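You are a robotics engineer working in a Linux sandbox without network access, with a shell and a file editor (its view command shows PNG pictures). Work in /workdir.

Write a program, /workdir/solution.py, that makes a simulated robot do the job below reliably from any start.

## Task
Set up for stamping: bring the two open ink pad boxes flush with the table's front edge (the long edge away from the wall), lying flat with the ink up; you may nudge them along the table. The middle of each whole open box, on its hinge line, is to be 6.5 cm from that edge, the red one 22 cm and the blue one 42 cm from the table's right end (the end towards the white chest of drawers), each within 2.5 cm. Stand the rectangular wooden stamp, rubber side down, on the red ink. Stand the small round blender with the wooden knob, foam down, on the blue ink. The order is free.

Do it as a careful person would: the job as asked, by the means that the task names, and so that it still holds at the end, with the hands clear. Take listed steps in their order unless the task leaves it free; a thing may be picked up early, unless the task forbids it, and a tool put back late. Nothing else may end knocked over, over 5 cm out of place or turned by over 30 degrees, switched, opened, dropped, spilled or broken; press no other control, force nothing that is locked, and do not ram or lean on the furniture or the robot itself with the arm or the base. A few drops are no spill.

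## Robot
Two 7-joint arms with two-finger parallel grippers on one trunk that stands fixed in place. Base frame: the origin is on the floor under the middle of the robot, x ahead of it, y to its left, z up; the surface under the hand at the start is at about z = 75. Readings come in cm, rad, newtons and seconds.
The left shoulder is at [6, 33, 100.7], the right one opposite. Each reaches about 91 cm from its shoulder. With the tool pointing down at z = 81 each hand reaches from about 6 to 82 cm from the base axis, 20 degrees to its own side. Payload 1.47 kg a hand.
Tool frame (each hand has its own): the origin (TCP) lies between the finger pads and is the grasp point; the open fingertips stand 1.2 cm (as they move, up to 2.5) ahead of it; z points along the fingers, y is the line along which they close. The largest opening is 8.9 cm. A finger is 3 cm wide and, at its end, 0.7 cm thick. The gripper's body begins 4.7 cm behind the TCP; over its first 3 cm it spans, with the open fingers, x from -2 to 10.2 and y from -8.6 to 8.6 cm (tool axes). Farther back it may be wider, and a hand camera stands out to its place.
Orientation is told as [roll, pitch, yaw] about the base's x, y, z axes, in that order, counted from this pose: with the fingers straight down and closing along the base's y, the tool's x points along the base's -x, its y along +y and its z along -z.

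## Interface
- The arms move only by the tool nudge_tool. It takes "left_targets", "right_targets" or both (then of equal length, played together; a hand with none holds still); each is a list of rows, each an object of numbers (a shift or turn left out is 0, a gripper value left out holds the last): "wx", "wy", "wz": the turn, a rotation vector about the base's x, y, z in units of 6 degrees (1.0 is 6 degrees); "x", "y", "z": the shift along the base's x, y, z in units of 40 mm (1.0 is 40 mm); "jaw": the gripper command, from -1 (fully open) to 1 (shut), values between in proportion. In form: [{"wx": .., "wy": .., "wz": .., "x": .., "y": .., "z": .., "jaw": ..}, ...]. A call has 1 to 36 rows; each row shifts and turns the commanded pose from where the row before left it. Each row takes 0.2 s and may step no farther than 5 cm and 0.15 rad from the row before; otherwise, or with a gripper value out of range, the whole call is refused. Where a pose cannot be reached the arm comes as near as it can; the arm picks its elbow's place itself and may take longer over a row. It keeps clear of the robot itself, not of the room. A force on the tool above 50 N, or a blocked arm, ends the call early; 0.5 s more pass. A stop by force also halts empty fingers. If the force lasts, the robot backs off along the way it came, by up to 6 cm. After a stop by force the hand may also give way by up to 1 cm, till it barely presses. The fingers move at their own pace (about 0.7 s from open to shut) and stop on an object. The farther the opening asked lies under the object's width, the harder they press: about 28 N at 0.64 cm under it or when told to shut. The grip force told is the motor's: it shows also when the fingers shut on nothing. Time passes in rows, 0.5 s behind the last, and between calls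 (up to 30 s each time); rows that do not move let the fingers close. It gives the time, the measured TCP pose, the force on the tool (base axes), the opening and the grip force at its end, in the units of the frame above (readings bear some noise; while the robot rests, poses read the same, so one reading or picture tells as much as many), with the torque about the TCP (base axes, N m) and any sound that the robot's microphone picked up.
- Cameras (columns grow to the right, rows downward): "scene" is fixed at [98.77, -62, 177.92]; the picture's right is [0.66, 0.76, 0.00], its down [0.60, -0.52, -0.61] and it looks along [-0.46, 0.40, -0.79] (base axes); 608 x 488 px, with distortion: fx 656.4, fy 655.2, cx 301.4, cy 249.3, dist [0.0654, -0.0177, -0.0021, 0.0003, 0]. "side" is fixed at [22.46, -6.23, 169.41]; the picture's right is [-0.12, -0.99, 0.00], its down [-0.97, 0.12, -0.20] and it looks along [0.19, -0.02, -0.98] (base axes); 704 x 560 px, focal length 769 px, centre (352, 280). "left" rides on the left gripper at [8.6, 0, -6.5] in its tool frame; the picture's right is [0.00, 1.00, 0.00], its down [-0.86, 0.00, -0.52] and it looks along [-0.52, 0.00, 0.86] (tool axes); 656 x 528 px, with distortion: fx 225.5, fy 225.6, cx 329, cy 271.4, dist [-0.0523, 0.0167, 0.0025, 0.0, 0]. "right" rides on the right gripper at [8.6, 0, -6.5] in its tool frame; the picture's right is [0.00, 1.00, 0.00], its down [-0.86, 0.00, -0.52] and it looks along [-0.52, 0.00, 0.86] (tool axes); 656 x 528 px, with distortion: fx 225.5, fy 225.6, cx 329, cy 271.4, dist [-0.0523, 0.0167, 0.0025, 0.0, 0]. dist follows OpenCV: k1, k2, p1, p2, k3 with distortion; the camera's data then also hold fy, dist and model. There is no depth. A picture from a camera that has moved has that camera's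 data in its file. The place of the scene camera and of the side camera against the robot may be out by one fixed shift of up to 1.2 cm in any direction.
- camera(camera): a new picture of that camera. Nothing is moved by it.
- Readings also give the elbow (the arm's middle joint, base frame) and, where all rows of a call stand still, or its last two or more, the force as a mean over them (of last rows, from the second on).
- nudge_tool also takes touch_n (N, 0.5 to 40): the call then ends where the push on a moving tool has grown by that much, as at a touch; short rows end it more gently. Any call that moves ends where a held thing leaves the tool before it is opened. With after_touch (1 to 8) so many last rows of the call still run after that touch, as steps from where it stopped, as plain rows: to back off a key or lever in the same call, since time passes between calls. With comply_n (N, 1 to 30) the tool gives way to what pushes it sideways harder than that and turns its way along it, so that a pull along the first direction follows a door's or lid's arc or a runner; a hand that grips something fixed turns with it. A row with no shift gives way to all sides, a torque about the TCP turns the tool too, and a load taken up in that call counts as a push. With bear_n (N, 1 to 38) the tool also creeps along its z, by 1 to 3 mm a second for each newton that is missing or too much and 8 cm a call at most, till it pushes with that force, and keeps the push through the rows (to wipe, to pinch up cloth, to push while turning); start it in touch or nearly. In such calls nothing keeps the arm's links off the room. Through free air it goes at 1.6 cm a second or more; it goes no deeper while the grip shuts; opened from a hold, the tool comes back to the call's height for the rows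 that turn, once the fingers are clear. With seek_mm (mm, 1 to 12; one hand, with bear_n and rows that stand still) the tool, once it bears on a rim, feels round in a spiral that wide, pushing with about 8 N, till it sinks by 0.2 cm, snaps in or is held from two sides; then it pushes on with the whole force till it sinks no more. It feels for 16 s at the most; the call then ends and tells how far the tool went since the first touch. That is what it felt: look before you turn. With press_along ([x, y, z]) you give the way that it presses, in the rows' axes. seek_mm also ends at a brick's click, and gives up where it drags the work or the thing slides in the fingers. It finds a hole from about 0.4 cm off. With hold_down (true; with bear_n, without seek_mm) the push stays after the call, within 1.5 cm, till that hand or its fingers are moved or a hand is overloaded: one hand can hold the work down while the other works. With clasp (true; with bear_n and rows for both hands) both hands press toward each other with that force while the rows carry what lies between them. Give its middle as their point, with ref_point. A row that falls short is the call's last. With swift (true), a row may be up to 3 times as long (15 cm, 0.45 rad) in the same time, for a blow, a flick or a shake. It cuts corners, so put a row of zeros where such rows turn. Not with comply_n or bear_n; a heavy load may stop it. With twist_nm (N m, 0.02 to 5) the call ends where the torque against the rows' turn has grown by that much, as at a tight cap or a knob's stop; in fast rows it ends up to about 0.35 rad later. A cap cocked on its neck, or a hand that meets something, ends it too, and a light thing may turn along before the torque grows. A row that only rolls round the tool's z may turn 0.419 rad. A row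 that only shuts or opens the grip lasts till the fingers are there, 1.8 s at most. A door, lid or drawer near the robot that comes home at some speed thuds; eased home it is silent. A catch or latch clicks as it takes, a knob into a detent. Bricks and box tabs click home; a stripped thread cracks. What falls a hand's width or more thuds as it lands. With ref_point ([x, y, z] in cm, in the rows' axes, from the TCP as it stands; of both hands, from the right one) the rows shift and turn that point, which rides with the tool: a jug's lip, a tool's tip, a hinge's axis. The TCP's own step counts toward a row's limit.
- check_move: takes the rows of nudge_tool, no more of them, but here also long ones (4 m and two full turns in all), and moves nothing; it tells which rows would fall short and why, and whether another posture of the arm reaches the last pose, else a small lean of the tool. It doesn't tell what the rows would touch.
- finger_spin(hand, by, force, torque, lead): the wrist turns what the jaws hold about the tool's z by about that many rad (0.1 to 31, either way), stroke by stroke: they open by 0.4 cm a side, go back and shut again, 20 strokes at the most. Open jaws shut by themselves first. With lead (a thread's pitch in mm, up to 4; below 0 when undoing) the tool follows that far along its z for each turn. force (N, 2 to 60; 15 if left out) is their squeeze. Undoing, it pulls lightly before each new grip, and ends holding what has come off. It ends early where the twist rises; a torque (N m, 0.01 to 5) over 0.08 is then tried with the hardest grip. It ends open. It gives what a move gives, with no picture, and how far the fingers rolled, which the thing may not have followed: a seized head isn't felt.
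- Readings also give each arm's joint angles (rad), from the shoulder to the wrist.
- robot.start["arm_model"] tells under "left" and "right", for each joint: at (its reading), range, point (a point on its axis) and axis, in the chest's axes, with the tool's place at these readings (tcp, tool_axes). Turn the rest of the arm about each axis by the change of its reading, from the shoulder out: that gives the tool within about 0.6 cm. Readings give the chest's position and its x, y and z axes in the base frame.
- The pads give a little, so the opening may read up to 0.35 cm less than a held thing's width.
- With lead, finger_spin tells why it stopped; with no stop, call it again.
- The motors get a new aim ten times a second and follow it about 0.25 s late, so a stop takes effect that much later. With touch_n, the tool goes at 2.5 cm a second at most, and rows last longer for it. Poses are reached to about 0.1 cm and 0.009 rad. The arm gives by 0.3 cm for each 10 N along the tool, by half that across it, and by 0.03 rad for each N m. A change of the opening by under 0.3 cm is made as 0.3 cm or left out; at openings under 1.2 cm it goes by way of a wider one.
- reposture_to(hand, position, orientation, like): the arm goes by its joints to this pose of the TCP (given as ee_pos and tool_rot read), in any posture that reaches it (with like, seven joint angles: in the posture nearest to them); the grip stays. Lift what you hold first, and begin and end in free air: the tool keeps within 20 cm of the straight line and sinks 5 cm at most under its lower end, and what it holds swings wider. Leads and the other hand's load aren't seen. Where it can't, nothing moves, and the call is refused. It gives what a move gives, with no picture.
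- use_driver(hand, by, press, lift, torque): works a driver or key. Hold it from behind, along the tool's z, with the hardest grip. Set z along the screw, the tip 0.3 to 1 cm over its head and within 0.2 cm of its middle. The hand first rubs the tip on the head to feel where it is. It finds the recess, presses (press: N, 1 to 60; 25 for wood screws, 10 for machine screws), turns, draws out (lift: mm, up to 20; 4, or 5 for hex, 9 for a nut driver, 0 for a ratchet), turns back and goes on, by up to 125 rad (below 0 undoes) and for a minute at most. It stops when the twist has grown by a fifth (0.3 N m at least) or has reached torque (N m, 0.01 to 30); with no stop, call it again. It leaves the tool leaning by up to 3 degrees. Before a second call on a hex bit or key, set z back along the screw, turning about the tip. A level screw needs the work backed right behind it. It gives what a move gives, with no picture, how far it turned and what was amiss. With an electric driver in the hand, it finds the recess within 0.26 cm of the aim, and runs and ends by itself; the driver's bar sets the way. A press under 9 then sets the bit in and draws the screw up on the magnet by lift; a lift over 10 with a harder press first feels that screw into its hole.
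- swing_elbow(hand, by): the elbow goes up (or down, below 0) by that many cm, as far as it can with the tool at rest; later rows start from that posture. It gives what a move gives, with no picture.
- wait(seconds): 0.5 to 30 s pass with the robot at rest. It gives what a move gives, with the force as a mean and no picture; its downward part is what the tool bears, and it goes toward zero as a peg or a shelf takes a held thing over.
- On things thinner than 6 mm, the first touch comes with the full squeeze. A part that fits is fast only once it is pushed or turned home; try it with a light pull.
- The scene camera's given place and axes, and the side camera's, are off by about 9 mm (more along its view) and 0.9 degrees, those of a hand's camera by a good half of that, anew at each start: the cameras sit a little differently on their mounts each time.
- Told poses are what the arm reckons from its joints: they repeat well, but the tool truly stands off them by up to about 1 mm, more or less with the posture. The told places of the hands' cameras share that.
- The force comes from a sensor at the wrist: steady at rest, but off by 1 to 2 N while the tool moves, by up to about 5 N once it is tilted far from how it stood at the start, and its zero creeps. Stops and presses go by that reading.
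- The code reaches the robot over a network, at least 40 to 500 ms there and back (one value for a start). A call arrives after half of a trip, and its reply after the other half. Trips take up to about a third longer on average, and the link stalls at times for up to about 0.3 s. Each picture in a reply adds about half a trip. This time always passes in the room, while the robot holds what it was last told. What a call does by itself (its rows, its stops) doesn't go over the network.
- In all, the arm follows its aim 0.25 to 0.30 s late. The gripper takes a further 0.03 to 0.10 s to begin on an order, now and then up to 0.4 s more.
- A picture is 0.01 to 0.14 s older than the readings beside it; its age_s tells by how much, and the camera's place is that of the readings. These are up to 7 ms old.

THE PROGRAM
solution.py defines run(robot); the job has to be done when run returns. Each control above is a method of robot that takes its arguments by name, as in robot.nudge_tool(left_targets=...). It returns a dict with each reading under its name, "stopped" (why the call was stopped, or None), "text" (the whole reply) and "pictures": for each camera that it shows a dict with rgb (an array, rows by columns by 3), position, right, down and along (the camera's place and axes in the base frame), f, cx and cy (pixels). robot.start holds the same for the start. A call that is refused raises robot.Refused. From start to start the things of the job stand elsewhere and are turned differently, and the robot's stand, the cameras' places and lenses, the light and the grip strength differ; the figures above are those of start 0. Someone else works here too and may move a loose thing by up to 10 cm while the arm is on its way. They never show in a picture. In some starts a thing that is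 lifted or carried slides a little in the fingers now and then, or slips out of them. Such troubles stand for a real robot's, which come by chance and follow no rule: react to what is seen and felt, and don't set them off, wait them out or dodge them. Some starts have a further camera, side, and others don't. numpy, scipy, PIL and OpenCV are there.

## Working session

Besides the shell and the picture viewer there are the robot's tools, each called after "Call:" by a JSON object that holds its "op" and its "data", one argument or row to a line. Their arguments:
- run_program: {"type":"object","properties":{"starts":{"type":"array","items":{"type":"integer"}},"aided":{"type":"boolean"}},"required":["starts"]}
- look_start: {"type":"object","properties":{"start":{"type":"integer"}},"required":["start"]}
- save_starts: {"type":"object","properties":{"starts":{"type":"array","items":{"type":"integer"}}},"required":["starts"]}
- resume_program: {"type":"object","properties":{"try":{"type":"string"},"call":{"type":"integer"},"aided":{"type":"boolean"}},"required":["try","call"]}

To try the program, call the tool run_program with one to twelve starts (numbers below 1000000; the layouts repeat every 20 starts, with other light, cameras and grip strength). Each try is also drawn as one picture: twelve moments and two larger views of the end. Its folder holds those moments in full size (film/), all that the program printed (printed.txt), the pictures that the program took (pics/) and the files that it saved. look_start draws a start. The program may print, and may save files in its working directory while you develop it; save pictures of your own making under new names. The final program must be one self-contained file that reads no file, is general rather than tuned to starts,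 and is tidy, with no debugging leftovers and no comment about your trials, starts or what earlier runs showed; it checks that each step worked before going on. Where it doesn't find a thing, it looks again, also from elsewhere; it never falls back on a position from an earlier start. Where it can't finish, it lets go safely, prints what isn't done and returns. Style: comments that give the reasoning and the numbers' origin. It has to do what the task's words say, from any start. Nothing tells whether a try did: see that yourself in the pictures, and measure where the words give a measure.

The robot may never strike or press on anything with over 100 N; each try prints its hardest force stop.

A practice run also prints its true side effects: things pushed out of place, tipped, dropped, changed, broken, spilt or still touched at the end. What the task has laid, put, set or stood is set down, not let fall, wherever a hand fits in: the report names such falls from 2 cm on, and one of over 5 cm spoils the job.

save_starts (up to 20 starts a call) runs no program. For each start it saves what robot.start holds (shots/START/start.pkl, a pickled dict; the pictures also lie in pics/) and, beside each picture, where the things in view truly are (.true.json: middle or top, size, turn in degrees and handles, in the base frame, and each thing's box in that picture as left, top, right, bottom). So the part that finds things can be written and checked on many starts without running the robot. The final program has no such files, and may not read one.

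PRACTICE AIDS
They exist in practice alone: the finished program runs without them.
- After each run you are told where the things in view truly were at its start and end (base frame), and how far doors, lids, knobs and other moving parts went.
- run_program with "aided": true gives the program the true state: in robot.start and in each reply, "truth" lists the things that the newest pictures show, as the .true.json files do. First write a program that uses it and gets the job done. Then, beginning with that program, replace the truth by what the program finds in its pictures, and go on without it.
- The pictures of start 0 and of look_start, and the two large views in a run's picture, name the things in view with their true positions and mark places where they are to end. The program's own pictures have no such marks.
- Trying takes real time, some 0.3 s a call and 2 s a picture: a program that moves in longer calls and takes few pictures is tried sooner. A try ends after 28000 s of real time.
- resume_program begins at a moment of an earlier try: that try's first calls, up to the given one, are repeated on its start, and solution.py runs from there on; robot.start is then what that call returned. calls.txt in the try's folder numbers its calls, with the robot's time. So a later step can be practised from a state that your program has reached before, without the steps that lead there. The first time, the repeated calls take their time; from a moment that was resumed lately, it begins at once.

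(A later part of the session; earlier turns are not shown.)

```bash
        xy = self.table.to_base((FROM_FRONT_EDGE - INK_TO_HINGE, FROM_RIGHT_END[colour]))
        return flat_pose(xy, INK_Z, self.table.yaw)

    def box_is_within(self, colour, distance, angle):
        box, goal, hinge = self.poses[colour], self.box_goal(colour), (INK_TO_HINGE, 0, 0)
        return (np.linalg.norm(box.at(hinge) - goal.at(hinge)) < distance
                and abs(wrap(box.yaw - goal.yaw)) < angle)

    def is_done(self, name):
        if name in self.doubted:
            return False
        if name in TOOLS:    # upright, near the middle, with its whole sole on the ink
            tool, box = self.poses[name], self.poses[INK_OF[name]]
            sole = tool.at(SHAPES[name].sole)[:, :2]
            return (tool.lean < UPRIGHT and np.linalg.norm(tool.xy - box.xy) < 1.3
                    and Rect(box.xy, box.yaw, INK_SIZE).outside(sole).max() < 0)
        loaded = any(self.is_done(tool) for tool in TOOLS if INK_OF[tool] == name)
        return self.box_is_within(name, *(LOADED_BOX_WITHIN if loaded else EMPTY_BOX_WITHIN))

    # ---- Planning ----

    def obstacles(self, names):
        return [part for name in names if name in self.poses
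                for part in solid_parts(name, self.poses[name])]

    def room(self, name, grasp):
        """The least gap between the open hand at this grasp and any other thing."""
        return min((part.gap(rect) for rect, top in self.obstacles(set(THINGS) - {name})
                    for part in hand_footprints(grasp.place[:2], grasp.place[2], grasp.yaw,
                                                grasp.opening, top + 0.3)), default=np.inf)

    def way(self, name, grasp, xy, yaw, around, over=()):
        """A way with one bend on which the hand brings the thing that it holds to xy, itself
        turning to yaw. It goes round the things in `around`, and little over those in `over`.
        Returns rows of (x, y, yaw, gap to the latter) for the hand, or None if it is blocked."""
        load, _ = footprint(name, self.poses[name])
        here, z, turn = grasp.place[:2], grasp.place[2], yaw - grasp.yaw
        there = xy - turn2(turn) @ (self.poses[name].xy - here)
        ends = self.table.to_local(np.array([here, there]))
        low, high = ends.min(axis=0), ends.max(axis=0)
        # Nothing goes nearer the edge than it has to, and a box no farther back than it is,
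        # for the paper things behind it.
        bends = grid(np.linspace(low[0], high[0] + 8 * (name in TOOLS), 15),
                     np.linspace(max(low[1] - 14, 4), high[1] + 14, 31), 0)[..., :2]
        bends = self.table.to_base(np.vstack([ends.mean(axis=0), *bends]))
        places = np.vstack([np.linspace(here, bends, 21), np.linspace(bends, there, 21)[1:]])
        turns = np.linspace(0, turn, len(places))

        def gaps(names):
            least, obstacles = np.full(places.shape[:2], 99.0), self.obstacles(names)
            for row, place, turned_by in zip(least, places, turns):
                moved = Rect(place + turn2(turned_by) @ (load.middle - here), load.yaw + turned_by, load.size)
                for rect, top in obstacles:
                    hand = hand_footprints(place, z, grasp.yaw + turned_by, grasp.opening, top + 0.3)
                    row[:] = np.min([row] + [part.gap(rect) for part in [moved, *hand]], axis=0)
            return least

        beside, above = gaps(around), gaps(over)
        # 0.6 cm covers two sightings' errors; what is nearer already must not get nearer.
        free = beside.min(axis=0) > np.clip(beside[0, 0] - 0.1, 0, 0.6)
        if not free.any():
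            return None
        risk = 1 + np.clip(2.5 - beside, 0, 3) + np.clip(1.5 - above, 0, 2)
        costs = (np.linalg.norm(np.diff(places, axis=0), axis=2) * risk[1:]).sum(axis=0)
        best = np.argmin(np.where(free, costs.round(2), np.inf))
        return np.column_stack([places[:, best], grasp.yaw + turns, above[:, best]])

    def box_way(self, colour, grasp, leave_out=()):
        """Rows of (x, y, z, yaw) that slide a box to its place, or None."""
        goal = self.box_goal(colour)
        yaw = grasp.yaw + wrap(goal.yaw - self.poses[colour].yaw)
        if not WRIST_RANGE[0] <= SIDE[HAND_FOR[colour]] * yaw <= WRIST_RANGE[1]:
            return None
        way = self.way(colour, grasp, goal.xy, yaw, set(THINGS) - {colour, *leave_out})
        return None if way is None else np.insert(way[:, :3], 2, grasp.place[2], axis=1)

    def grasps(self, name, leave_out=()):
        """The grasps worth trying, best first; for a box, those from which it can be slid."""
        def cost(grasp):    # a quarter turn to its own side is the arm's easiest posture
            return (grasp.drawback + 5 * max(0.6 - self.room(name, grasp), 0)
                    + 0.1 * abs(abs(grasp.yaw) - np.pi / 2))
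        return sorted((grasp for grasp in grasp_options(name, self.poses[name])
                       if name in TOOLS or self.box_way(name, grasp, leave_out) is not None), key=cost)

    def free_spot(self, tool):
        """The nearest bare place that no box has to pass. It is 9 cm from the front edge, so
        that a hand pitched to right a tool has its wrist beyond the table."""
        points = grid((9.0,), np.arange(5.0, 72.0), TABLE_Z)[0]
        spots = points[:, :2] = self.table.to_base(points[:, :2])
        taken = [rect for rect, _ in self.obstacles(set(TOOLS) - {tool})]
        for colour in BOXES:
            now, goal = (footprint(colour, pose)[0] for pose in (self.poses[colour], self.box_goal(colour)))
            taken += [replace(now, middle=middle) for middle in np.linspace(now.middle, goal.middle, 5)]
        # 8 cm leave room for the tool and for the fingers beside it.
        crowded = np.maximum(8 - np.min([rect.outside(spots) for rect in taken], axis=0), 0)
        around = grid((-3, 0, 3), (-3, 0, 3), 0.0).reshape(-1, 3)
        bare, seen = bare_map([self.last_view], points[:, None] + around)
        distance = np.linalg.norm(spots - self.poses[tool].xy, axis=1)
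        return spots[np.argmin(distance + 30 * crowded + 10 * (seen - bare).mean(axis=1))]

EOF
cat > src/d_job.py <<'EOF'

# ======================================================================================
# Arms
# ======================================================================================

class Setback(Exception):
    """A step did not work. The hand lets go, and the job is looked at anew."""


class Arm:
    """One arm. A path is a list of points (x, y, z, yaw, pitch, roll), of which the last two
    may be left out. A pitch lifts the camera's side. The yaw counts on past half a turn
    toward the arm's own side, since that is the way in which the wrist has room."""
    SETTLE = [{"x": 0.0}] * 2    # still rows, as the arm follows its aim 0.3 s late

    def __init__(self, robot, hand):
        self.robot, self.hand, self.side = robot, hand, SIDE[hand]
        self.mount = np.zeros(6)
        self.home = np.array([40.0, 42.0 * self.side, 102.0])    # out of the other arm's way
        self.read(robot.start)

    def read(self, reply):
        roll, pitch, yaw = reply[f"{self.hand}_tool_rot"]
        middle = self.side * np.mean(WRIST_RANGE)
        self.yaw, self.pitch, self.roll = middle + wrap(yaw - middle), pitch, roll
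        self.place = np.array(reply[f"{self.hand}_ee_pos"], float)
        self.opening = reply[f"{self.hand}_gripper_width"]

    @property
    def pose(self):
        return Pose(self.place, turn3(self.yaw, self.pitch, self.roll) @ TOOL_DOWN)

    def at_height(self, z):
        return (*self.place[:2], z, self.yaw, self.pitch, self.roll)

    def view(self):
        picture = self.robot.camera(camera=self.hand)["pictures"][self.hand]
        return View(picture, self.mount, self.pose, self.opening)

    def play(self, rows, **options):
        reply = self.robot.nudge_tool(**{f"{self.hand}_targets": rows + self.SETTLE}, **options)
        self.read(reply)
        return reply["stopped"]

    def set_opening(self, width):
        self.play([{"jaw": float(np.clip(1 - 2 * width / FULL_OPENING, -1, 1))}])

    def move(self, path, step, touch=None):
        """Follow a path in rows of `step` cm at most; returns why it was stopped, or None."""
        path = np.array([np.pad(point, (0, 6 - len(point)))
                         for point in (self.at_height(self.place[2]), *path)])
        legs = np.diff(path, axis=0)
        needs = np.maximum(np.linalg.norm(legs[:, :3], axis=1) / step,
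                           np.abs(legs[:, 3:]).sum(axis=1) / 0.14)    # a row may turn 0.15 rad
        progress = np.cumsum([0, *(needs + 1e-6)])
        marks = np.linspace(0, progress[-1], int(progress[-1]) + 2)
        points = np.column_stack([np.interp(marks, progress, column) for column in path.T])
        turns = Rotation.from_euler("ZYX", points[:, 3:])
        # Rows are in units of 4 cm and 6 degrees.
        steps = np.hstack([np.diff(points[:, :3], axis=0) / 4,
                           np.degrees((turns[1:] * turns[:-1].inv()).as_rotvec()) / 6])
        rows = [dict(zip(("x", "y", "z", "wx", "wy", "wz"), row)) for row in steps.tolist()]
        most = 36 - len(self.SETTLE)
        for first in range(0, len(rows), most):
            stopped = self.play(rows[first:first + most], **({"touch_n": touch} if touch else {}))
            if stopped:
                return stopped
        return None

    def go(self, *path, step=4.0, touch=None):
        """Follow a path, and make sure that the hand got to its end."""
        end = path[-1]
        for points in (path, [end]):
            stopped = self.move(points, step, touch)
            if stopped:
                raise Setback(f"the {self.hand} hand {stopped.split(';')[0]}")
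            askew = Rotation.from_matrix(self.pose.axes @ (turn3(*end[3:]) @ TOOL_DOWN).T)
            if np.linalg.norm(end[:3] - self.place) < 0.3 and askew.magnitude() < 0.04:
                return
        raise Setback(f"the {self.hand} hand can't reach {np.round(end[:3])}")

    def rise(self):
        """Straight up, slowly while the fingers may be beside something."""
        for z, step in ((TRAVEL_Z - 5, 1.5), (TRAVEL_Z, 4.0)):
            if self.place[2] < z - 2.5:
                self.move([self.at_height(z)], step)

    def travel(self, xy, z, yaw):
        self.rise()
        self.go((*xy, z, yaw))

    def go_home(self):
        if np.linalg.norm(self.place - self.home) > 3:
            self.travel(self.home[:2], self.home[2], self.side * np.pi / 2)

    def take_posture(self):
        """Go home with the elbow up and the last joint placed for WRIST_RANGE."""
        try:
            self.read(self.robot.reposture_to(
                hand=self.hand, position=self.home.tolist(), orientation=[0, 0, self.side * np.pi / 2],
                like=[-0.25, -0.35, 0.0, 2.25, 0.0, 1.25, -1.8]))
        except self.robot.Refused:
            self.go_home()

    def lower_to_touch(self, expected_z, lowest_z):
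        """Lower a held tool, at 0.4 cm a second, until it stands. 2.5 N is just above the
        sensor's error in motion, so a touch that comes early is felt for a second time."""
        holding, touched_at = self.opening, np.inf
        while self.move([self.at_height(lowest_z)], 0.08, touch=2.5):
            if self.opening < holding - 0.5:
                raise Setback("the tool slipped out while it was lowered")
            if self.place[2] < expected_z + 0.3 or self.place[2] > touched_at - 0.2:
                return
            touched_at = self.place[2]


# ======================================================================================
# The job
# ======================================================================================

@dataclass
class Load:
    """A tool in a hand."""
    tool: str
    arm: Arm
    grasp: Grasp
    in_hand: Pose

    @property
    def pose(self):
        return self.arm.pose.times(self.in_hand)

    @property
    def is_held(self):
        """Empty fingers close on to the opening that was asked."""
        return self.arm.opening > self.grasp.width - SQUEEZE + 0.25

    def hang(self, pitch):
        """How far the tool reaches below the TCP at this pitch of the hand."""
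        hand = Pose(np.zeros(3), turn3(0, pitch) @ TOOL_DOWN)
        return -hand.times(self.in_hand).at(SHAPES[self.tool].points)[:, 2].min()


class Job:
    TRIES = 12    # steps spent on one thing before it is given up

    def __init__(self, robot):
        self.robot = robot
        self.arms = {hand: Arm(robot, hand) for hand in SIDE}
        self.scene = Scene()
        self.load = None
        self.tries = Counter()
        self.misses = Counter()    # grasps in a row that failed on a thing that lay still

    def arm(self, hand):
        """This arm, once the other is out of its way."""
        for other in self.arms.values():
            if other.hand != hand:
                other.go_home()
        return self.arms[hand]

    def look(self, arm):
        return self.scene.take_in(arm.view(), self.load and self.load.tool)

    def aim_camera(self, hand, xy, turn=np.pi, z=LOOK_Z, past=4.0):
        """The camera sits 8.6 cm to the side of the fingers. With these `past` the place,
        it shows between the two."""
        arm = self.arm(hand)
        yaw = arm.side * turn
        arm.travel(xy + past * heading(yaw), z, yaw)
        return arm

    # ---- Survey ----

    def rough_views(self):
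        """The start's pictures; after them, as long as they are asked for, new ones."""
        yield from map(View, self.robot.start["pictures"].values())
        for x in (50, 65):
            for hand in SIDE:
                for y in (8, 30):
                    yield self.aim_camera(hand, np.array([x, y * SIDE[hand]]), z=102).view()

    def find_inks(self):
        poses = self.scene.poses
        for view in self.rough_views():
            for colour in BOXES:
                ink = colour not in poses and find_ink(view, colour)
                if ink:
                    poses[colour] = flat_pose(ink.rect.middle, INK_Z, ink.rect.yaw)
            if len(poses) == len(BOXES):
                return
        raise Setback("an ink box is nowhere to be seen")

    def calibrate_cameras(self, lift):
        """Each hand looks at its ink from three sides, and from places far enough apart to
        tell a turned camera from a turned scene. Returns those pictures."""
        poses, views, sightings, marks = self.scene.poses, [], [], {}
        for own in BOXES:
            arm = self.arm(HAND_FOR[own])
            for outward, z, turn in ((8, 98, 0.5), (13, 96, 1.0), (-5, 94, 1.0), (0, 89, 1.5)):
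                arm.travel(poses[own].xy + (0, outward * arm.side), z + lift, arm.side * turn * np.pi)
                view = arm.view()
                views.append((arm, view))
                for colour in BOXES:
                    ink = find_ink(view, colour)
                    if not ink:
                        continue
                    # Uncalibrated sightings differ by up to 2 cm; more, and it was moved.
                    if colour not in marks or np.linalg.norm(ink.rect.middle - poses[colour].xy) > 2.5:
                        marks[colour] = len(sightings)
                    sightings.append((arm.hand, view, marks[colour], ink))
                    poses[colour] = flat_pose(ink.rect.middle, INK_Z, ink.rect.yaw)
        if any(len({view for by, view, _, _ in sightings if by == hand}) < 3 for hand in SIDE):
            raise Setback("too few pictures show an ink")
        mounts, misfit = calibrate(sightings)
        if misfit > 0.12:    # a sound fit leaves about 0.05 cm
            raise Setback("the pictures disagree about the inks")
        for arm, view in views:
            arm.mount = mounts[arm.hand]
            view.set_mount(arm.mount)
        return [view for _, view in views]

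    def survey(self):
        scene = self.scene
        for arm in self.arms.values():
            arm.take_posture()
        self.find_inks()
        for lift in (0, 3, 6):
            try:
                views = self.calibrate_cameras(lift)
            except Setback as setback:
                print(f"Looking again: {setback}.")
                continue
            views = [view for view in views if view.balance(scene.bare_points())]
            scene.table = find_table(views, [scene.poses[colour].xy for colour in BOXES])
            if scene.table:
                for view in views:
                    scene.take_in(view)
                return
        raise Setback("the table's corner could not be measured")

    # ---- Finding a thing again ----

    def examine(self, tool, hand, xy):
        """Look at a place from three sides; True if the tool is there, in whatever way."""
        scene = self.scene
        views = [self.aim_camera(hand, xy, turn * np.pi, z=88, past=-2).view() for turn in (0.5, 1, 1.5)]
        views = [view for view in views if view.balance(scene.bare_points())]
        if len(views) < 2:
            return False
        match, pose = fit_tool(views, scene.table, tool, np.append(xy, TABLE_Z + 2))
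        if match < 0.86:    # the right tool gives about 0.95, the other up to 0.8
            return False
        if pose.lean < UPRIGHT:
            pose = flat_pose(pose.xy, scene.support(pose.xy, pose.xy), pose.yaw)
        scene.poses[tool] = pose
        scene.doubted.discard(tool)
        scene.upset.discard(tool)
        return True

    def search(self, name):
        """Look for a thing where it was, from three sides, then all along the table."""
        scene, examined = self.scene, []
        looks = [("right" if y < 32 else "left", scene.table.to_base((x, y)), np.pi)
                 for y in (8, 26, 44, 62) for x in (10, 24)]
        looks.sort(key=lambda look: look[0] != HAND_FOR[name])
        if name in scene.poses:
            looks[:0] = [(HAND_FOR[name], scene.poses[name].xy, turn * np.pi) for turn in (1, 0.5, 1.5)]
        for hand, xy, turn in looks:
            try:
                if name in self.look(self.aim_camera(hand, xy, turn)):
                    return
                if name in BOXES:
                    continue
                # Upside down, the stamp shows too little wood to stand out.
                for place in scene.likely_places(name)[:2] + [xy] * (not examined):
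                    if all(np.linalg.norm(place - old) > 3 for old in examined):
                        examined.append(place)
                        if self.examine(name, hand, place):
                            return
            except Setback as setback:
                print(f"Looking from elsewhere: {setback}.")
        self.tries[name] += self.TRIES // 2
        if name in TOOLS:
            scene.poses.pop(name, None)
        raise Setback(f"{WORDING[name]} is nowhere to be seen")

    # ---- Taking hold and letting go ----

    def confirm(self, arm, name, grasp, slack, needed=True):
        """Look again on the way in. Returns the grasp as the closer view gives it; more than
        `slack` cm of difference means that the thing was moved."""
        if name not in self.look(arm):
            if needed:
                raise Setback(f"{WORDING[name]} is not where it was")
            return grasp
        same = [option for option in grasp_options(name, self.scene.poses[name])
                if abs(option.yaw - grasp.yaw) < 0.15 and abs(option.drawback - grasp.drawback) < 0.1
                and np.linalg.norm(option.place - grasp.place) < slack]
        if not same:
            self.misses[name] = 0
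            raise Setback(f"{WORDING[name]} has moved")
        return same[0]

    def take(self, name):
        """Go down to a thing in stages, looking at each, and close the fingers on it."""
        scene, arm = self.scene, self.arm(HAND_FOR[name])
        grasps = scene.grasps(name)[:3]
        grasp = grasps[self.misses[name] // 2 % len(grasps)]    # after two misses, another way
        self.misses[name] += 1
        arm.travel(grasp.place[:2], TRAVEL_Z + 1, grasp.yaw)
        grasp = self.confirm(arm, name, grasp, 1.5)
        hover = footprint(name, scene.poses[name])[1] + 3.5    # fingertips 1 to 2 cm above it
        arm.go((*grasp.place[:2], hover, grasp.yaw), step=2.0)
        grasp = self.confirm(arm, name, grasp, 1.0)
        arm.set_opening(grasp.opening)
        arm.go((*grasp.place[:2], hover, grasp.yaw), (*grasp.place, grasp.yaw), step=0.3, touch=4)
        # So close, the fingers may hide it; their width then tells if it is there.
        self.confirm(arm, name, grasp, 1.0, needed=False)
        arm.set_opening(grasp.width - SQUEEZE)
        if abs(arm.opening - grasp.width) > 0.45:    # the pads give by up to 0.35 cm
            raise Setback(f"the fingers closed to {arm.opening:.1f} cm on {WORDING[name]}")
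        self.misses[name] = 0
        return arm, replace(grasp, place=arm.place, yaw=arm.yaw)

    def release(self, arm, opening):
        arm.set_opening(opening)
        self.load = None
        arm.rise()
        arm.set_opening(FULL_OPENING)

    def check(self, arm, name):
        """The step counts only when a picture has shown its result."""
        self.scene.doubted.add(name)
        self.look(arm)

    # ---- Boxes ----

    def slide_box(self, colour):
        scene = self.scene
        arm, grasp = self.take(colour)
        for _ in range(2):
            way = scene.box_way(colour, replace(grasp, place=arm.place, yaw=arm.yaw))
            if way is None:
                raise Setback(f"something has got into the way of {WORDING[colour]}")
            arm.go(*way, step=0.5, touch=10)    # sliding takes about 1 N
            # If it has shifted in the fingers, that is put right before they open.
            if colour not in self.look(arm) or scene.box_is_within(colour, 0.5, 0.04):
                break
        self.release(arm, grasp.opening)
        self.check(arm, colour)

    # ---- Tools ----

    def pick_up(self, tool):
        arm, grasp = self.take(tool)
        in_hand = arm.pose.inverse().times(self.scene.poses[tool])
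        self.load = Load(tool, arm, grasp, in_hand)

    def carry(self, xy, yaw):
        """Bring the held tool over a place, with the hand turned to yaw."""
        load, scene = self.load, self.scene
        arm, tool = load.arm, load.tool
        scene.poses[tool] = load.pose
        start = replace(load.grasp, place=arm.place, yaw=arm.yaw)
        way = scene.way(tool, start, xy, yaw, around=set(TOOLS) - {tool}, over=BOXES)
        if way is None:
            raise Setback(f"there is no way to carry {WORDING[tool]}")
        heights = np.interp(way[:, 3], (1.2, 4.2), (OVER_RIM_Z, CARRY_Z)) + load.hang(0)
        path = np.insert(way[:, :3], 2, heights, axis=1)
        for points in (path[:1], path[1:]):    # straight up first
            arm.go(*points, step=1.0)
            if not load.is_held:
                raise Setback(f"{WORDING[tool]} slipped out")
        scene.poses[tool] = load.pose

    def set_down(self, level):
        load, scene = self.load, self.scene
        arm, hang = load.arm, load.hang(load.arm.pitch)
        arm.lower_to_touch(level + hang, TABLE_Z - 0.5 + hang)
        scene.poses[load.tool] = flat_pose(load.pose.xy, level, load.pose.yaw)
        if load.pose.lean > UPRIGHT or arm.pitch > UPRIGHT:
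            scene.upset.add(load.tool)
        self.release(arm, load.grasp.opening)
        self.check(arm, load.tool)

    def stand_on_ink(self, tool):
        scene, colour = self.scene, INK_OF[tool]
        self.pick_up(tool)
        arm = self.load.arm
        for _ in range(2):
            # Square to the box, which lays the stamp's length along the ink's.
            box = scene.poses[colour]
            self.carry(box.xy, min(wrist_yaws(arm.hand, box.yaw + np.pi / 2, np.pi),
                                   key=lambda yaw: abs(yaw - arm.yaw)))
            self.look(arm)
            if not scene.box_is_within(colour, *LOADED_BOX_WITHIN):
                raise Setback(f"{WORDING[colour]} has left its place")
            if np.linalg.norm(scene.poses[colour].xy - box.xy) < 0.5:
                break
        self.set_down(INK_Z)

    def put_aside(self, tool):
        """Put a tool on a free spot; one that has fallen is righted there, if the grasp allows."""
        if not self.load:
            self.pick_up(tool)
        load, table = self.load, self.scene.table
        arm, pitch = load.arm, load.grasp.righting
        yaw = arm.yaw
        if pitch:    # the fingers are to point away from the robot
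            yaw = table.yaw + arm.side * np.pi
        elif load.pose.lean > UPRIGHT:    # its top away from the robot suits the next grasp
            yaw = max(wrist_yaws(arm.hand, 0, np.pi / 8), key=lambda option: heading(table.yaw)
                      @ turn2(option - arm.yaw) @ load.pose.axes[:2, 2])
        self.carry(self.scene.free_spot(tool), yaw)
        if pitch:
            arm.go(*[(*arm.place[:2], CARRY_Z + load.hang(angle), yaw, angle)
                     for angle in np.linspace(0, pitch, 12)], step=1.0)
        self.set_down(TABLE_Z)

    # ---- The whole ----

    def let_go(self):
        """After a setback: set a held tool down, open the fingers and lift the hands."""
        load = self.load
        if load:
            if load.is_held and load.arm.pitch < UPRIGHT:
                with suppress(Setback, self.robot.Refused):
                    self.put_aside(load.tool)
            if self.load and load.is_held:    # no way to a free spot: straight down, then
                with suppress(Setback, self.robot.Refused):
                    self.set_down(TABLE_Z)
            if self.load:
                self.scene.poses[load.tool] = flat_pose(load.pose.xy, TABLE_Z, 0)
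            self.load = None
            self.scene.doubted.add(load.tool)
            self.scene.upset.add(load.tool)
        for arm in self.arms.values():
            if arm.place[2] < TRAVEL_Z - 3:    # a little at first, not to push what is beside
                self.release(arm, arm.opening + 2)

    def next_step(self):
        """The next thing to do, as (method, name), or None. Boxes come first: the hand that
        slides one needs the room where its tool is to stand."""
        scene = self.scene
        names = [name for name in THINGS if self.tries[name] < self.TRIES]
        for name in reversed(names):
            if name in scene.doubted:
                return self.search, name
        tools = [name for name in names if name in TOOLS]
        boxes = [name for name in names if name in BOXES and not scene.is_done(name)]
        for tool in tools:
            if scene.is_fallen(tool):
                return self.put_aside, tool
        for colour in boxes:
            if scene.grasps(colour):
                return self.slide_box, colour
        for in_the_way in [[tool] for tool in tools] + [tools]:
            if any(scene.grasps(colour, in_the_way) for colour in boxes):
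                return self.put_aside, min(in_the_way, key=self.tries.__getitem__)
        for tool in tools:
            if scene.is_done(INK_OF[tool]) and not scene.is_done(tool):
                return self.stand_on_ink, tool
        return None

    def inspect(self):
        """See every thing once more, since a later step may have disturbed an earlier one."""
        self.scene.doubted.update(THINGS)
        for colour in reversed(BOXES):
            self.look(self.aim_camera(HAND_FOR[colour], self.scene.poses[colour].xy))

    def work(self):
        self.survey()
        inspected = False
        for _ in range(80):
            method, name = self.next_step() or (None, None)
            if not method and inspected:
                return
            try:
                if not method:
                    inspected = True
                    self.inspect()
                    continue
                if method != self.search:
                    inspected = False
                    self.tries[name] += 1
                method(name)
            except (Setback, self.robot.Refused) as setback:
                print(f"Trying again: {setback}.")
                self.let_go()
                self.scene.doubted.update({name} & set(THINGS))
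                self.scene.upset.update({name} & set(TOOLS))

    def left_undone(self):
        return [f"{WORDING[name]} is not "
                + ("flush at its place" if name in BOXES else f"standing on the {INK_OF[name]} ink")
                for name in THINGS if not self.scene.is_done(name)]


def run(robot):
    job = Job(robot)
    try:
        job.work()
    except (Setback, robot.Refused) as setback:
        print(f"Giving up: {setback}.")
    try:
        job.let_go()
        for arm in job.arms.values():
            arm.go_home()
    except (Setback, robot.Refused) as setback:
        print(f"A hand stays where it is: {setback}.")
    undone = job.left_undone()
    print("Not done: " + "; ".join(undone) + "." if undone else "Done.")
EOF
python3 - <<'EOF'
s=open('/workdir/src/a_head.py').read()
s=s.replace('''THINGS = ("red", "blue", "stamp", "blender")
''','''BOXES, TOOLS = tuple(FROM_RIGHT_END), tuple(INK_OF)
THINGS = BOXES + TOOLS
WORDING = {"red": "the red box", "blue": "the blue box", "stamp": "the stamp", "blender": "the blender"}
''')
s=s.replace('''FROM_FRONT_EDGE = 6.85
''','''FROM_FRONT_EDGE = 6.85
# The task allows 2.5 cm, and pictures are good to about 0.5. An empty box is cheap to
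# correct, so it is held closer (cm, rad) than one with its tool on it.
EMPTY_BOX_WITHIN = (0.9, 0.06)
LOADED_BOX_WITHIN = (1.6, 0.12)
''')
s=s.replace("from dataclasses import","from contextlib import suppress\nfrom dataclasses import")
open('/workdir/src/a_head.py','w').write(s)
s=open('/workdir/src/e_dev.py').read()
s=s.replace("angles=self.angles","angles=(self.yaw,self.pitch,self.roll)").replace("s.place, s.angles)","s.place, round(s.yaw,2))").replace("s.opening, r))","s.opening, r[:75]))")
s=s.replace("_wrap(Job, 'survey'","_wrap(Job, 'examine', lambda s, r, t, h, xy: _log('  examine', t, xy, r, r and (s.scene.poses[t].at(SHAPES[t].middle), round(np.degrees(s.scene.poses[t].lean)))))\n_wrap(Job, 'survey'")
s=s.replace("_log('>>', *a); _b.print(*a)","_log('>>', *a); _b.print(str(a[0]).replace('stopped in row','')[:100])")
open('/workdir/src/e_dev.py','w').write(s)
EOF
./build.sh dev; cd dev; python3 t10.py | cut -c1-90 | grep -E "52|46"
```

```text
1547 solution.py
start45 stamp 2 d1.5 q 0.97 other 0.52 [ 0.   -0.05  0.25] lean 85/89 1.1s [0.99 0.98 0.97
start46 stamp 1 d5.4 q 0.99 other 0.74 [0.18 0.   0.18] lean 89/90 1.4s [0.99 0.98 0.98 0.
start46 blender 2 d1.2 q 0.97 other 0.63 [ 0.09 -0.01  0.11] lean 85/82 1.2s [0.96 0.97 0.
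start52 stamp 1 d0.9 q 0.96 other 0.41 [0.04 0.14 0.01] lean 88/90 1.1s [0.99 0.99 0.96 0.
start52 blender 3 d1.2 q 0.97 other 0.57 [0.06 0.07 0.01] lean 118/115 1.1s [0.94 0.98 0.9
```

Call:
{"op": "run_program", "data": {
  "starts": [34,42]
}}

```text
start 34: the program ran to its end; ended at 234 s after 118 calls; force stops 0; side effects: none; picture: runs/009_start34/film.png
truly, at the start (base frame, cm): ink pad middle [60.7, 2.4, 75.8], turned -90.0 degrees; right end of the table top [55.0, -5.0, 75.0], turned -90.0 degrees; ink pad middle [61.4, -10.6, 75.8], turned -90.0 degrees; wooden block stamp middle [61.0, -20.6, 76.2], turned -24.0 degrees; ink red top [57.8, -10.6, 76.4], turned -90.0 degrees; foam ink blender middle [54.5, 24.3, 78.0], turned -61.0 degrees; ink blue top [57.1, 2.4, 76.4], turned -90.0 degrees
truly, at the end (base frame, cm): ink pad middle [48.9, 4.2, 75.8], turned -91.0 degrees; right end of the table top [55.0, -5.0, 75.0], turned -90.0 degrees; ink pad middle [49.0, -16.1, 75.8], turned -91.0 degrees; wooden block stamp middle [45.3, -15.9, 77.6], turned -91.0 degrees; ink red top [45.4, -16.1, 76.4], turned -91.0 degrees; foam ink blender middle [45.2, 4.1, 79.4], turned -62.0 degrees; ink blue top [45.3, 4.2, 76.4], turned -91.0 degrees; tea-stained ribbon middle [69.9, 50.0, 75.1], its own corners [[69.5, 87.4, 75.2], [69.5, 12.8, 75.0], [70.8, 12.8, 75.2], [70.8, 87.3, 75.3]], 100% lying open; punched card dot middle [70.0, -29.0, 75.0], turned 110.0 degrees; punched card dot middle [71.2, -31.2, 75.0], turned -10.0 degrees; punched card dot middle [73.8, -33.4, 75.0], turned 70.0 degrees; punched card dot middle [72.5, -27.5, 75.0], turned -90.0 degrees
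Trying again: the red box has moved.
Trying again: the left hand  5 (left hand): the force on the tool changed by as much as was asked.
Done.

start 42: the program ran to its end; ended at 215 s after 108 calls; force stops 0; side effects: none; picture: runs/009_start42/film.png
truly, at the start (base frame, cm): ink pad middle [59.3, 0.0, 75.8], turned -90.0 degrees; right end of the table top [55.0, -10.0, 75.0], turned -90.0 degrees; ink pad middle [60.0, -15.0, 75.8], turned -90.0 degrees; wooden block stamp middle [63.1, -25.1, 76.2], turned 80.0 degrees; ink red top [56.4, -15.0, 76.4], turned -90.0 degrees; foam ink blender middle [45.4, 20.1, 78.0], turned -43.0 degrees; ink blue top [55.7, 0.0, 76.4], turned -90.0 degrees; punched card dot middle [70.0, -34.0, 75.0], turned 110.0 degrees
truly, at the end (base frame, cm): ink pad middle [49.0, -1.1, 75.8], turned -90.0 degrees; right end of the table top [55.0, -10.0, 75.0], turned -90.0 degrees; ink pad middle [49.1, -20.9, 75.8], turned -90.0 degrees; wooden block stamp middle [45.5, -20.9, 77.6], turned 90.0 degrees; ink red top [45.5, -20.9, 76.4], turned -90.0 degrees; foam ink blender middle [45.3, -1.1, 79.4], turned -41.0 degrees; ink blue top [45.4, -1.1, 76.4], turned -90.0 degrees; tea-stained ribbon middle [69.9, 45.0, 75.1], its own corners [[69.5, 82.4, 75.2], [69.5, 7.8, 75.0], [70.8, 7.8, 75.2], [70.8, 82.3, 75.3]], 100% lying open; punched card dot middle [70.0, -34.0, 75.0], turned 110.0 degrees; punched card dot middle [71.2, -36.2, 75.0], turned -10.0 degrees; punched card dot middle [72.5, -32.5, 75.0], turned -90.0 degrees; punched card dot middle [73.8, -38.4, 75.0], turned 70.0 degrees; punched card dot middle [74.8, -35.0, 75.0], turned -50.0 degrees
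Trying again: the blender has moved.
Done.
```

```bash
cd /workdir && ls && wc -l src/* && cat runs/009_start34/dbg.txt | cut -c1-220 | head -120
```

```text
aided_v1.py
build.sh
dev
pics
runs
shots
solution.py
src
start0
summ.py
v
  169 src/a_head.py
  535 src/b_see.py
  298 src/c_scene.py
  513 src/d_job.py
   32 src/e_dev.py
 1547 total
cal 14 0.051
  view 1 z98 red[ 57.5  -10.55  76.4 ]/-0 stamp[ 60.67 -20.52  75.  ]/156 doubt blue blender
  view 2 z96 blue[56.98  2.4  76.4 ]/-0 red[ 57.58 -10.57  76.4 ]/-0 stamp[ 60.74 -20.52  75.  ]/156 doubt blender
  view 3 z94 blender[54.54 24.05 75.  ]/0 blue[56.89  2.39 76.4 ]/-0 red[ 57.5  -10.51  76.4 ]/-0 stamp[ 60.64 -20.54  75.  ]/156 
  view 4 z89 blue[56.9  2.4 76.4]/-0 red[ 57.52 -10.62  76.4 ]/-0 stamp[ 60.71 -20.6   75.  ]/156 
  view 5 z98 blender[54.64 24.27 75.  ]/0 blue[56.99  2.44 76.4 ]/-0 
  view 6 z96 blender[54.54 24.29 75.  ]/0 blue[56.92  2.43 76.4 ]/-0 red[ 57.53 -10.58  76.4 ]/-0 
  view 7 z94 blender[54.65 24.19 75.  ]/0 blue[57.01  2.4  76.4 ]/-0 red[ 57.61 -10.58  76.4 ]/-0 stamp[ 60.75 -20.73  75.  ]/156 
  view 8 z89 blue[56.97  2.35 76.4 ]/-0 red[ 57.57 -10.58  76.4 ]/-0 
table [ 41.58 -37.81] -0.5
STEP ('slide_box', 'red')
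  view 9 z91 red[ 57.46 -10.48  76.4 ]/-0 stamp[ 60.67 -20.55  75.  ]/156 
  view 10 z80 red[54.75 -9.18 76.4 ]/-2 
>> Trying again: the red box has moved.
STEP ('search', 'red')
  view 11 z94 blue[56.87  2.27 76.4 ]/-0 red[54.7  -9.38 76.4 ]/-2 stamp[ 60.68 -20.59  75.  ]/156 
STEP ('slide_box', 'red')
  view 12 z91 red[54.66 -9.26 76.4 ]/-2 stamp[ 60.69 -20.59  75.  ]/156 
  view 13 z80 red[54.69 -9.2  76.4 ]/-2 
  view 14 z77 red[54.71 -9.15 76.4 ]/-2 
  grip 6.60 -> 7.25 [55.03 -9.13 77.57] -1.61
  view 15 z78 red[ 45.24 -15.83  76.4 ]/-1 
  view 16 z90 red[ 45.16 -15.97  76.4 ]/-1 stamp[ 60.7  -20.58  75.  ]/156 
STEP ('slide_box', 'blue')
  view 17 z91 blender[54.66 24.24 75.  ]/0 blue[57.05  2.4  76.4 ]/-0 
  view 18 z80 blue[57.1   2.41 76.4 ]/-1 
  view 19 z77 blue[57.05  2.45 76.4 ]/-0 
  grip 6.60 -> 7.63 [57.3   2.4  77.32] 1.56
  stop left [56.03  2.47 77.63] 7.25 stopped in row 5 (left hand): the force on the tool changed by as much as w
>> Trying again: the left hand stopped in row 5 (left hand): the force on the tool changed by as much as was asked.
STEP ('search', 'blue')
  view 20 z94 blender[54.61 24.22 75.  ]/0 blue[55.93  2.42 76.4 ]/-1 red[ 45.25 -15.95  76.4 ]/-1 stamp[ 60.78 -20.75  75.  ]/156 
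STEP ('slide_box', 'blue')
  view 21 z91 blender[54.73 24.34 75.  ]/0 blue[56.02  2.45 76.4 ]/-1 
  view 22 z80 blue[56.02  2.42 76.4 ]/-1 
  view 23 z77 blue[56.02  2.45 76.4 ]/-1 
  grip 6.60 -> 7.6 [56.26  2.4  77.32] 1.55
  view 24 z77 blue[45.25  4.34 76.4 ]/-1 
  view 25 z90 blender[54.66 24.19 75.  ]/0 blue[45.28  4.3  76.4 ]/-1 
STEP ('stand_on_ink', 'stamp')
  view 26 z91 red[ 45.18 -15.93  76.4 ]/-1 stamp[ 60.78 -20.53  75.  ]/156 
  view 27 z81 stamp[ 60.85 -20.57  75.  ]/156 
  view 28 z78 stamp[ 60.89 -20.59  75.  ]/156 
  grip 2.40 -> 3.19 [ 60.87 -20.57  77.99] -3.57
  view 29 z81 
  stop right [ 45.18 -15.86  79.4 ] 3.19 stopped in row 24 (right hand): the force on the tool changed by as much as
  view 30 z90 blue[45.12  4.25 76.4 ]/-1 red[ 45.17 -16.12  76.4 ]/-1 stamp[ 45.03 -15.89  76.4 ]/88 
STEP ('stand_on_ink', 'blender')
  view 31 z91 blender[54.59 24.35 75.  ]/0 
  view 32 z85 blender[54.53 24.31 75.  ]/0 
  view 33 z80 blender[54.53 24.34 75.  ]/0 
  grip 1.55 -> 2.32 [54.56 24.32 79.77] 1.57
  view 34 z83 
  stop left [45.17  4.19 81.17] 2.32 stopped in row 24 (left hand): the force on the tool changed by as much as 
  view 35 z90 blender[45.13  4.19 76.4 ]/0 blue[45.28  4.28 76.4 ]/-1 
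STEP None
  view 36 z94 blender[45.06  4.12 76.4 ]/0 blue[45.21  4.24 76.4 ]/-1 red[ 45.22 -16.05  76.4 ]/-1 stamp[ 45.02 -15.99  76.4 ]/88 
  view 37 z94 blender[45.04  3.98 76.4 ]/0 blue[45.14  4.09 76.4 ]/-1 red[ 45.18 -16.1   76.4 ]/-1 stamp[ 45.02 -15.9   76.4 ]/88 
STEP None
>> Done.
```

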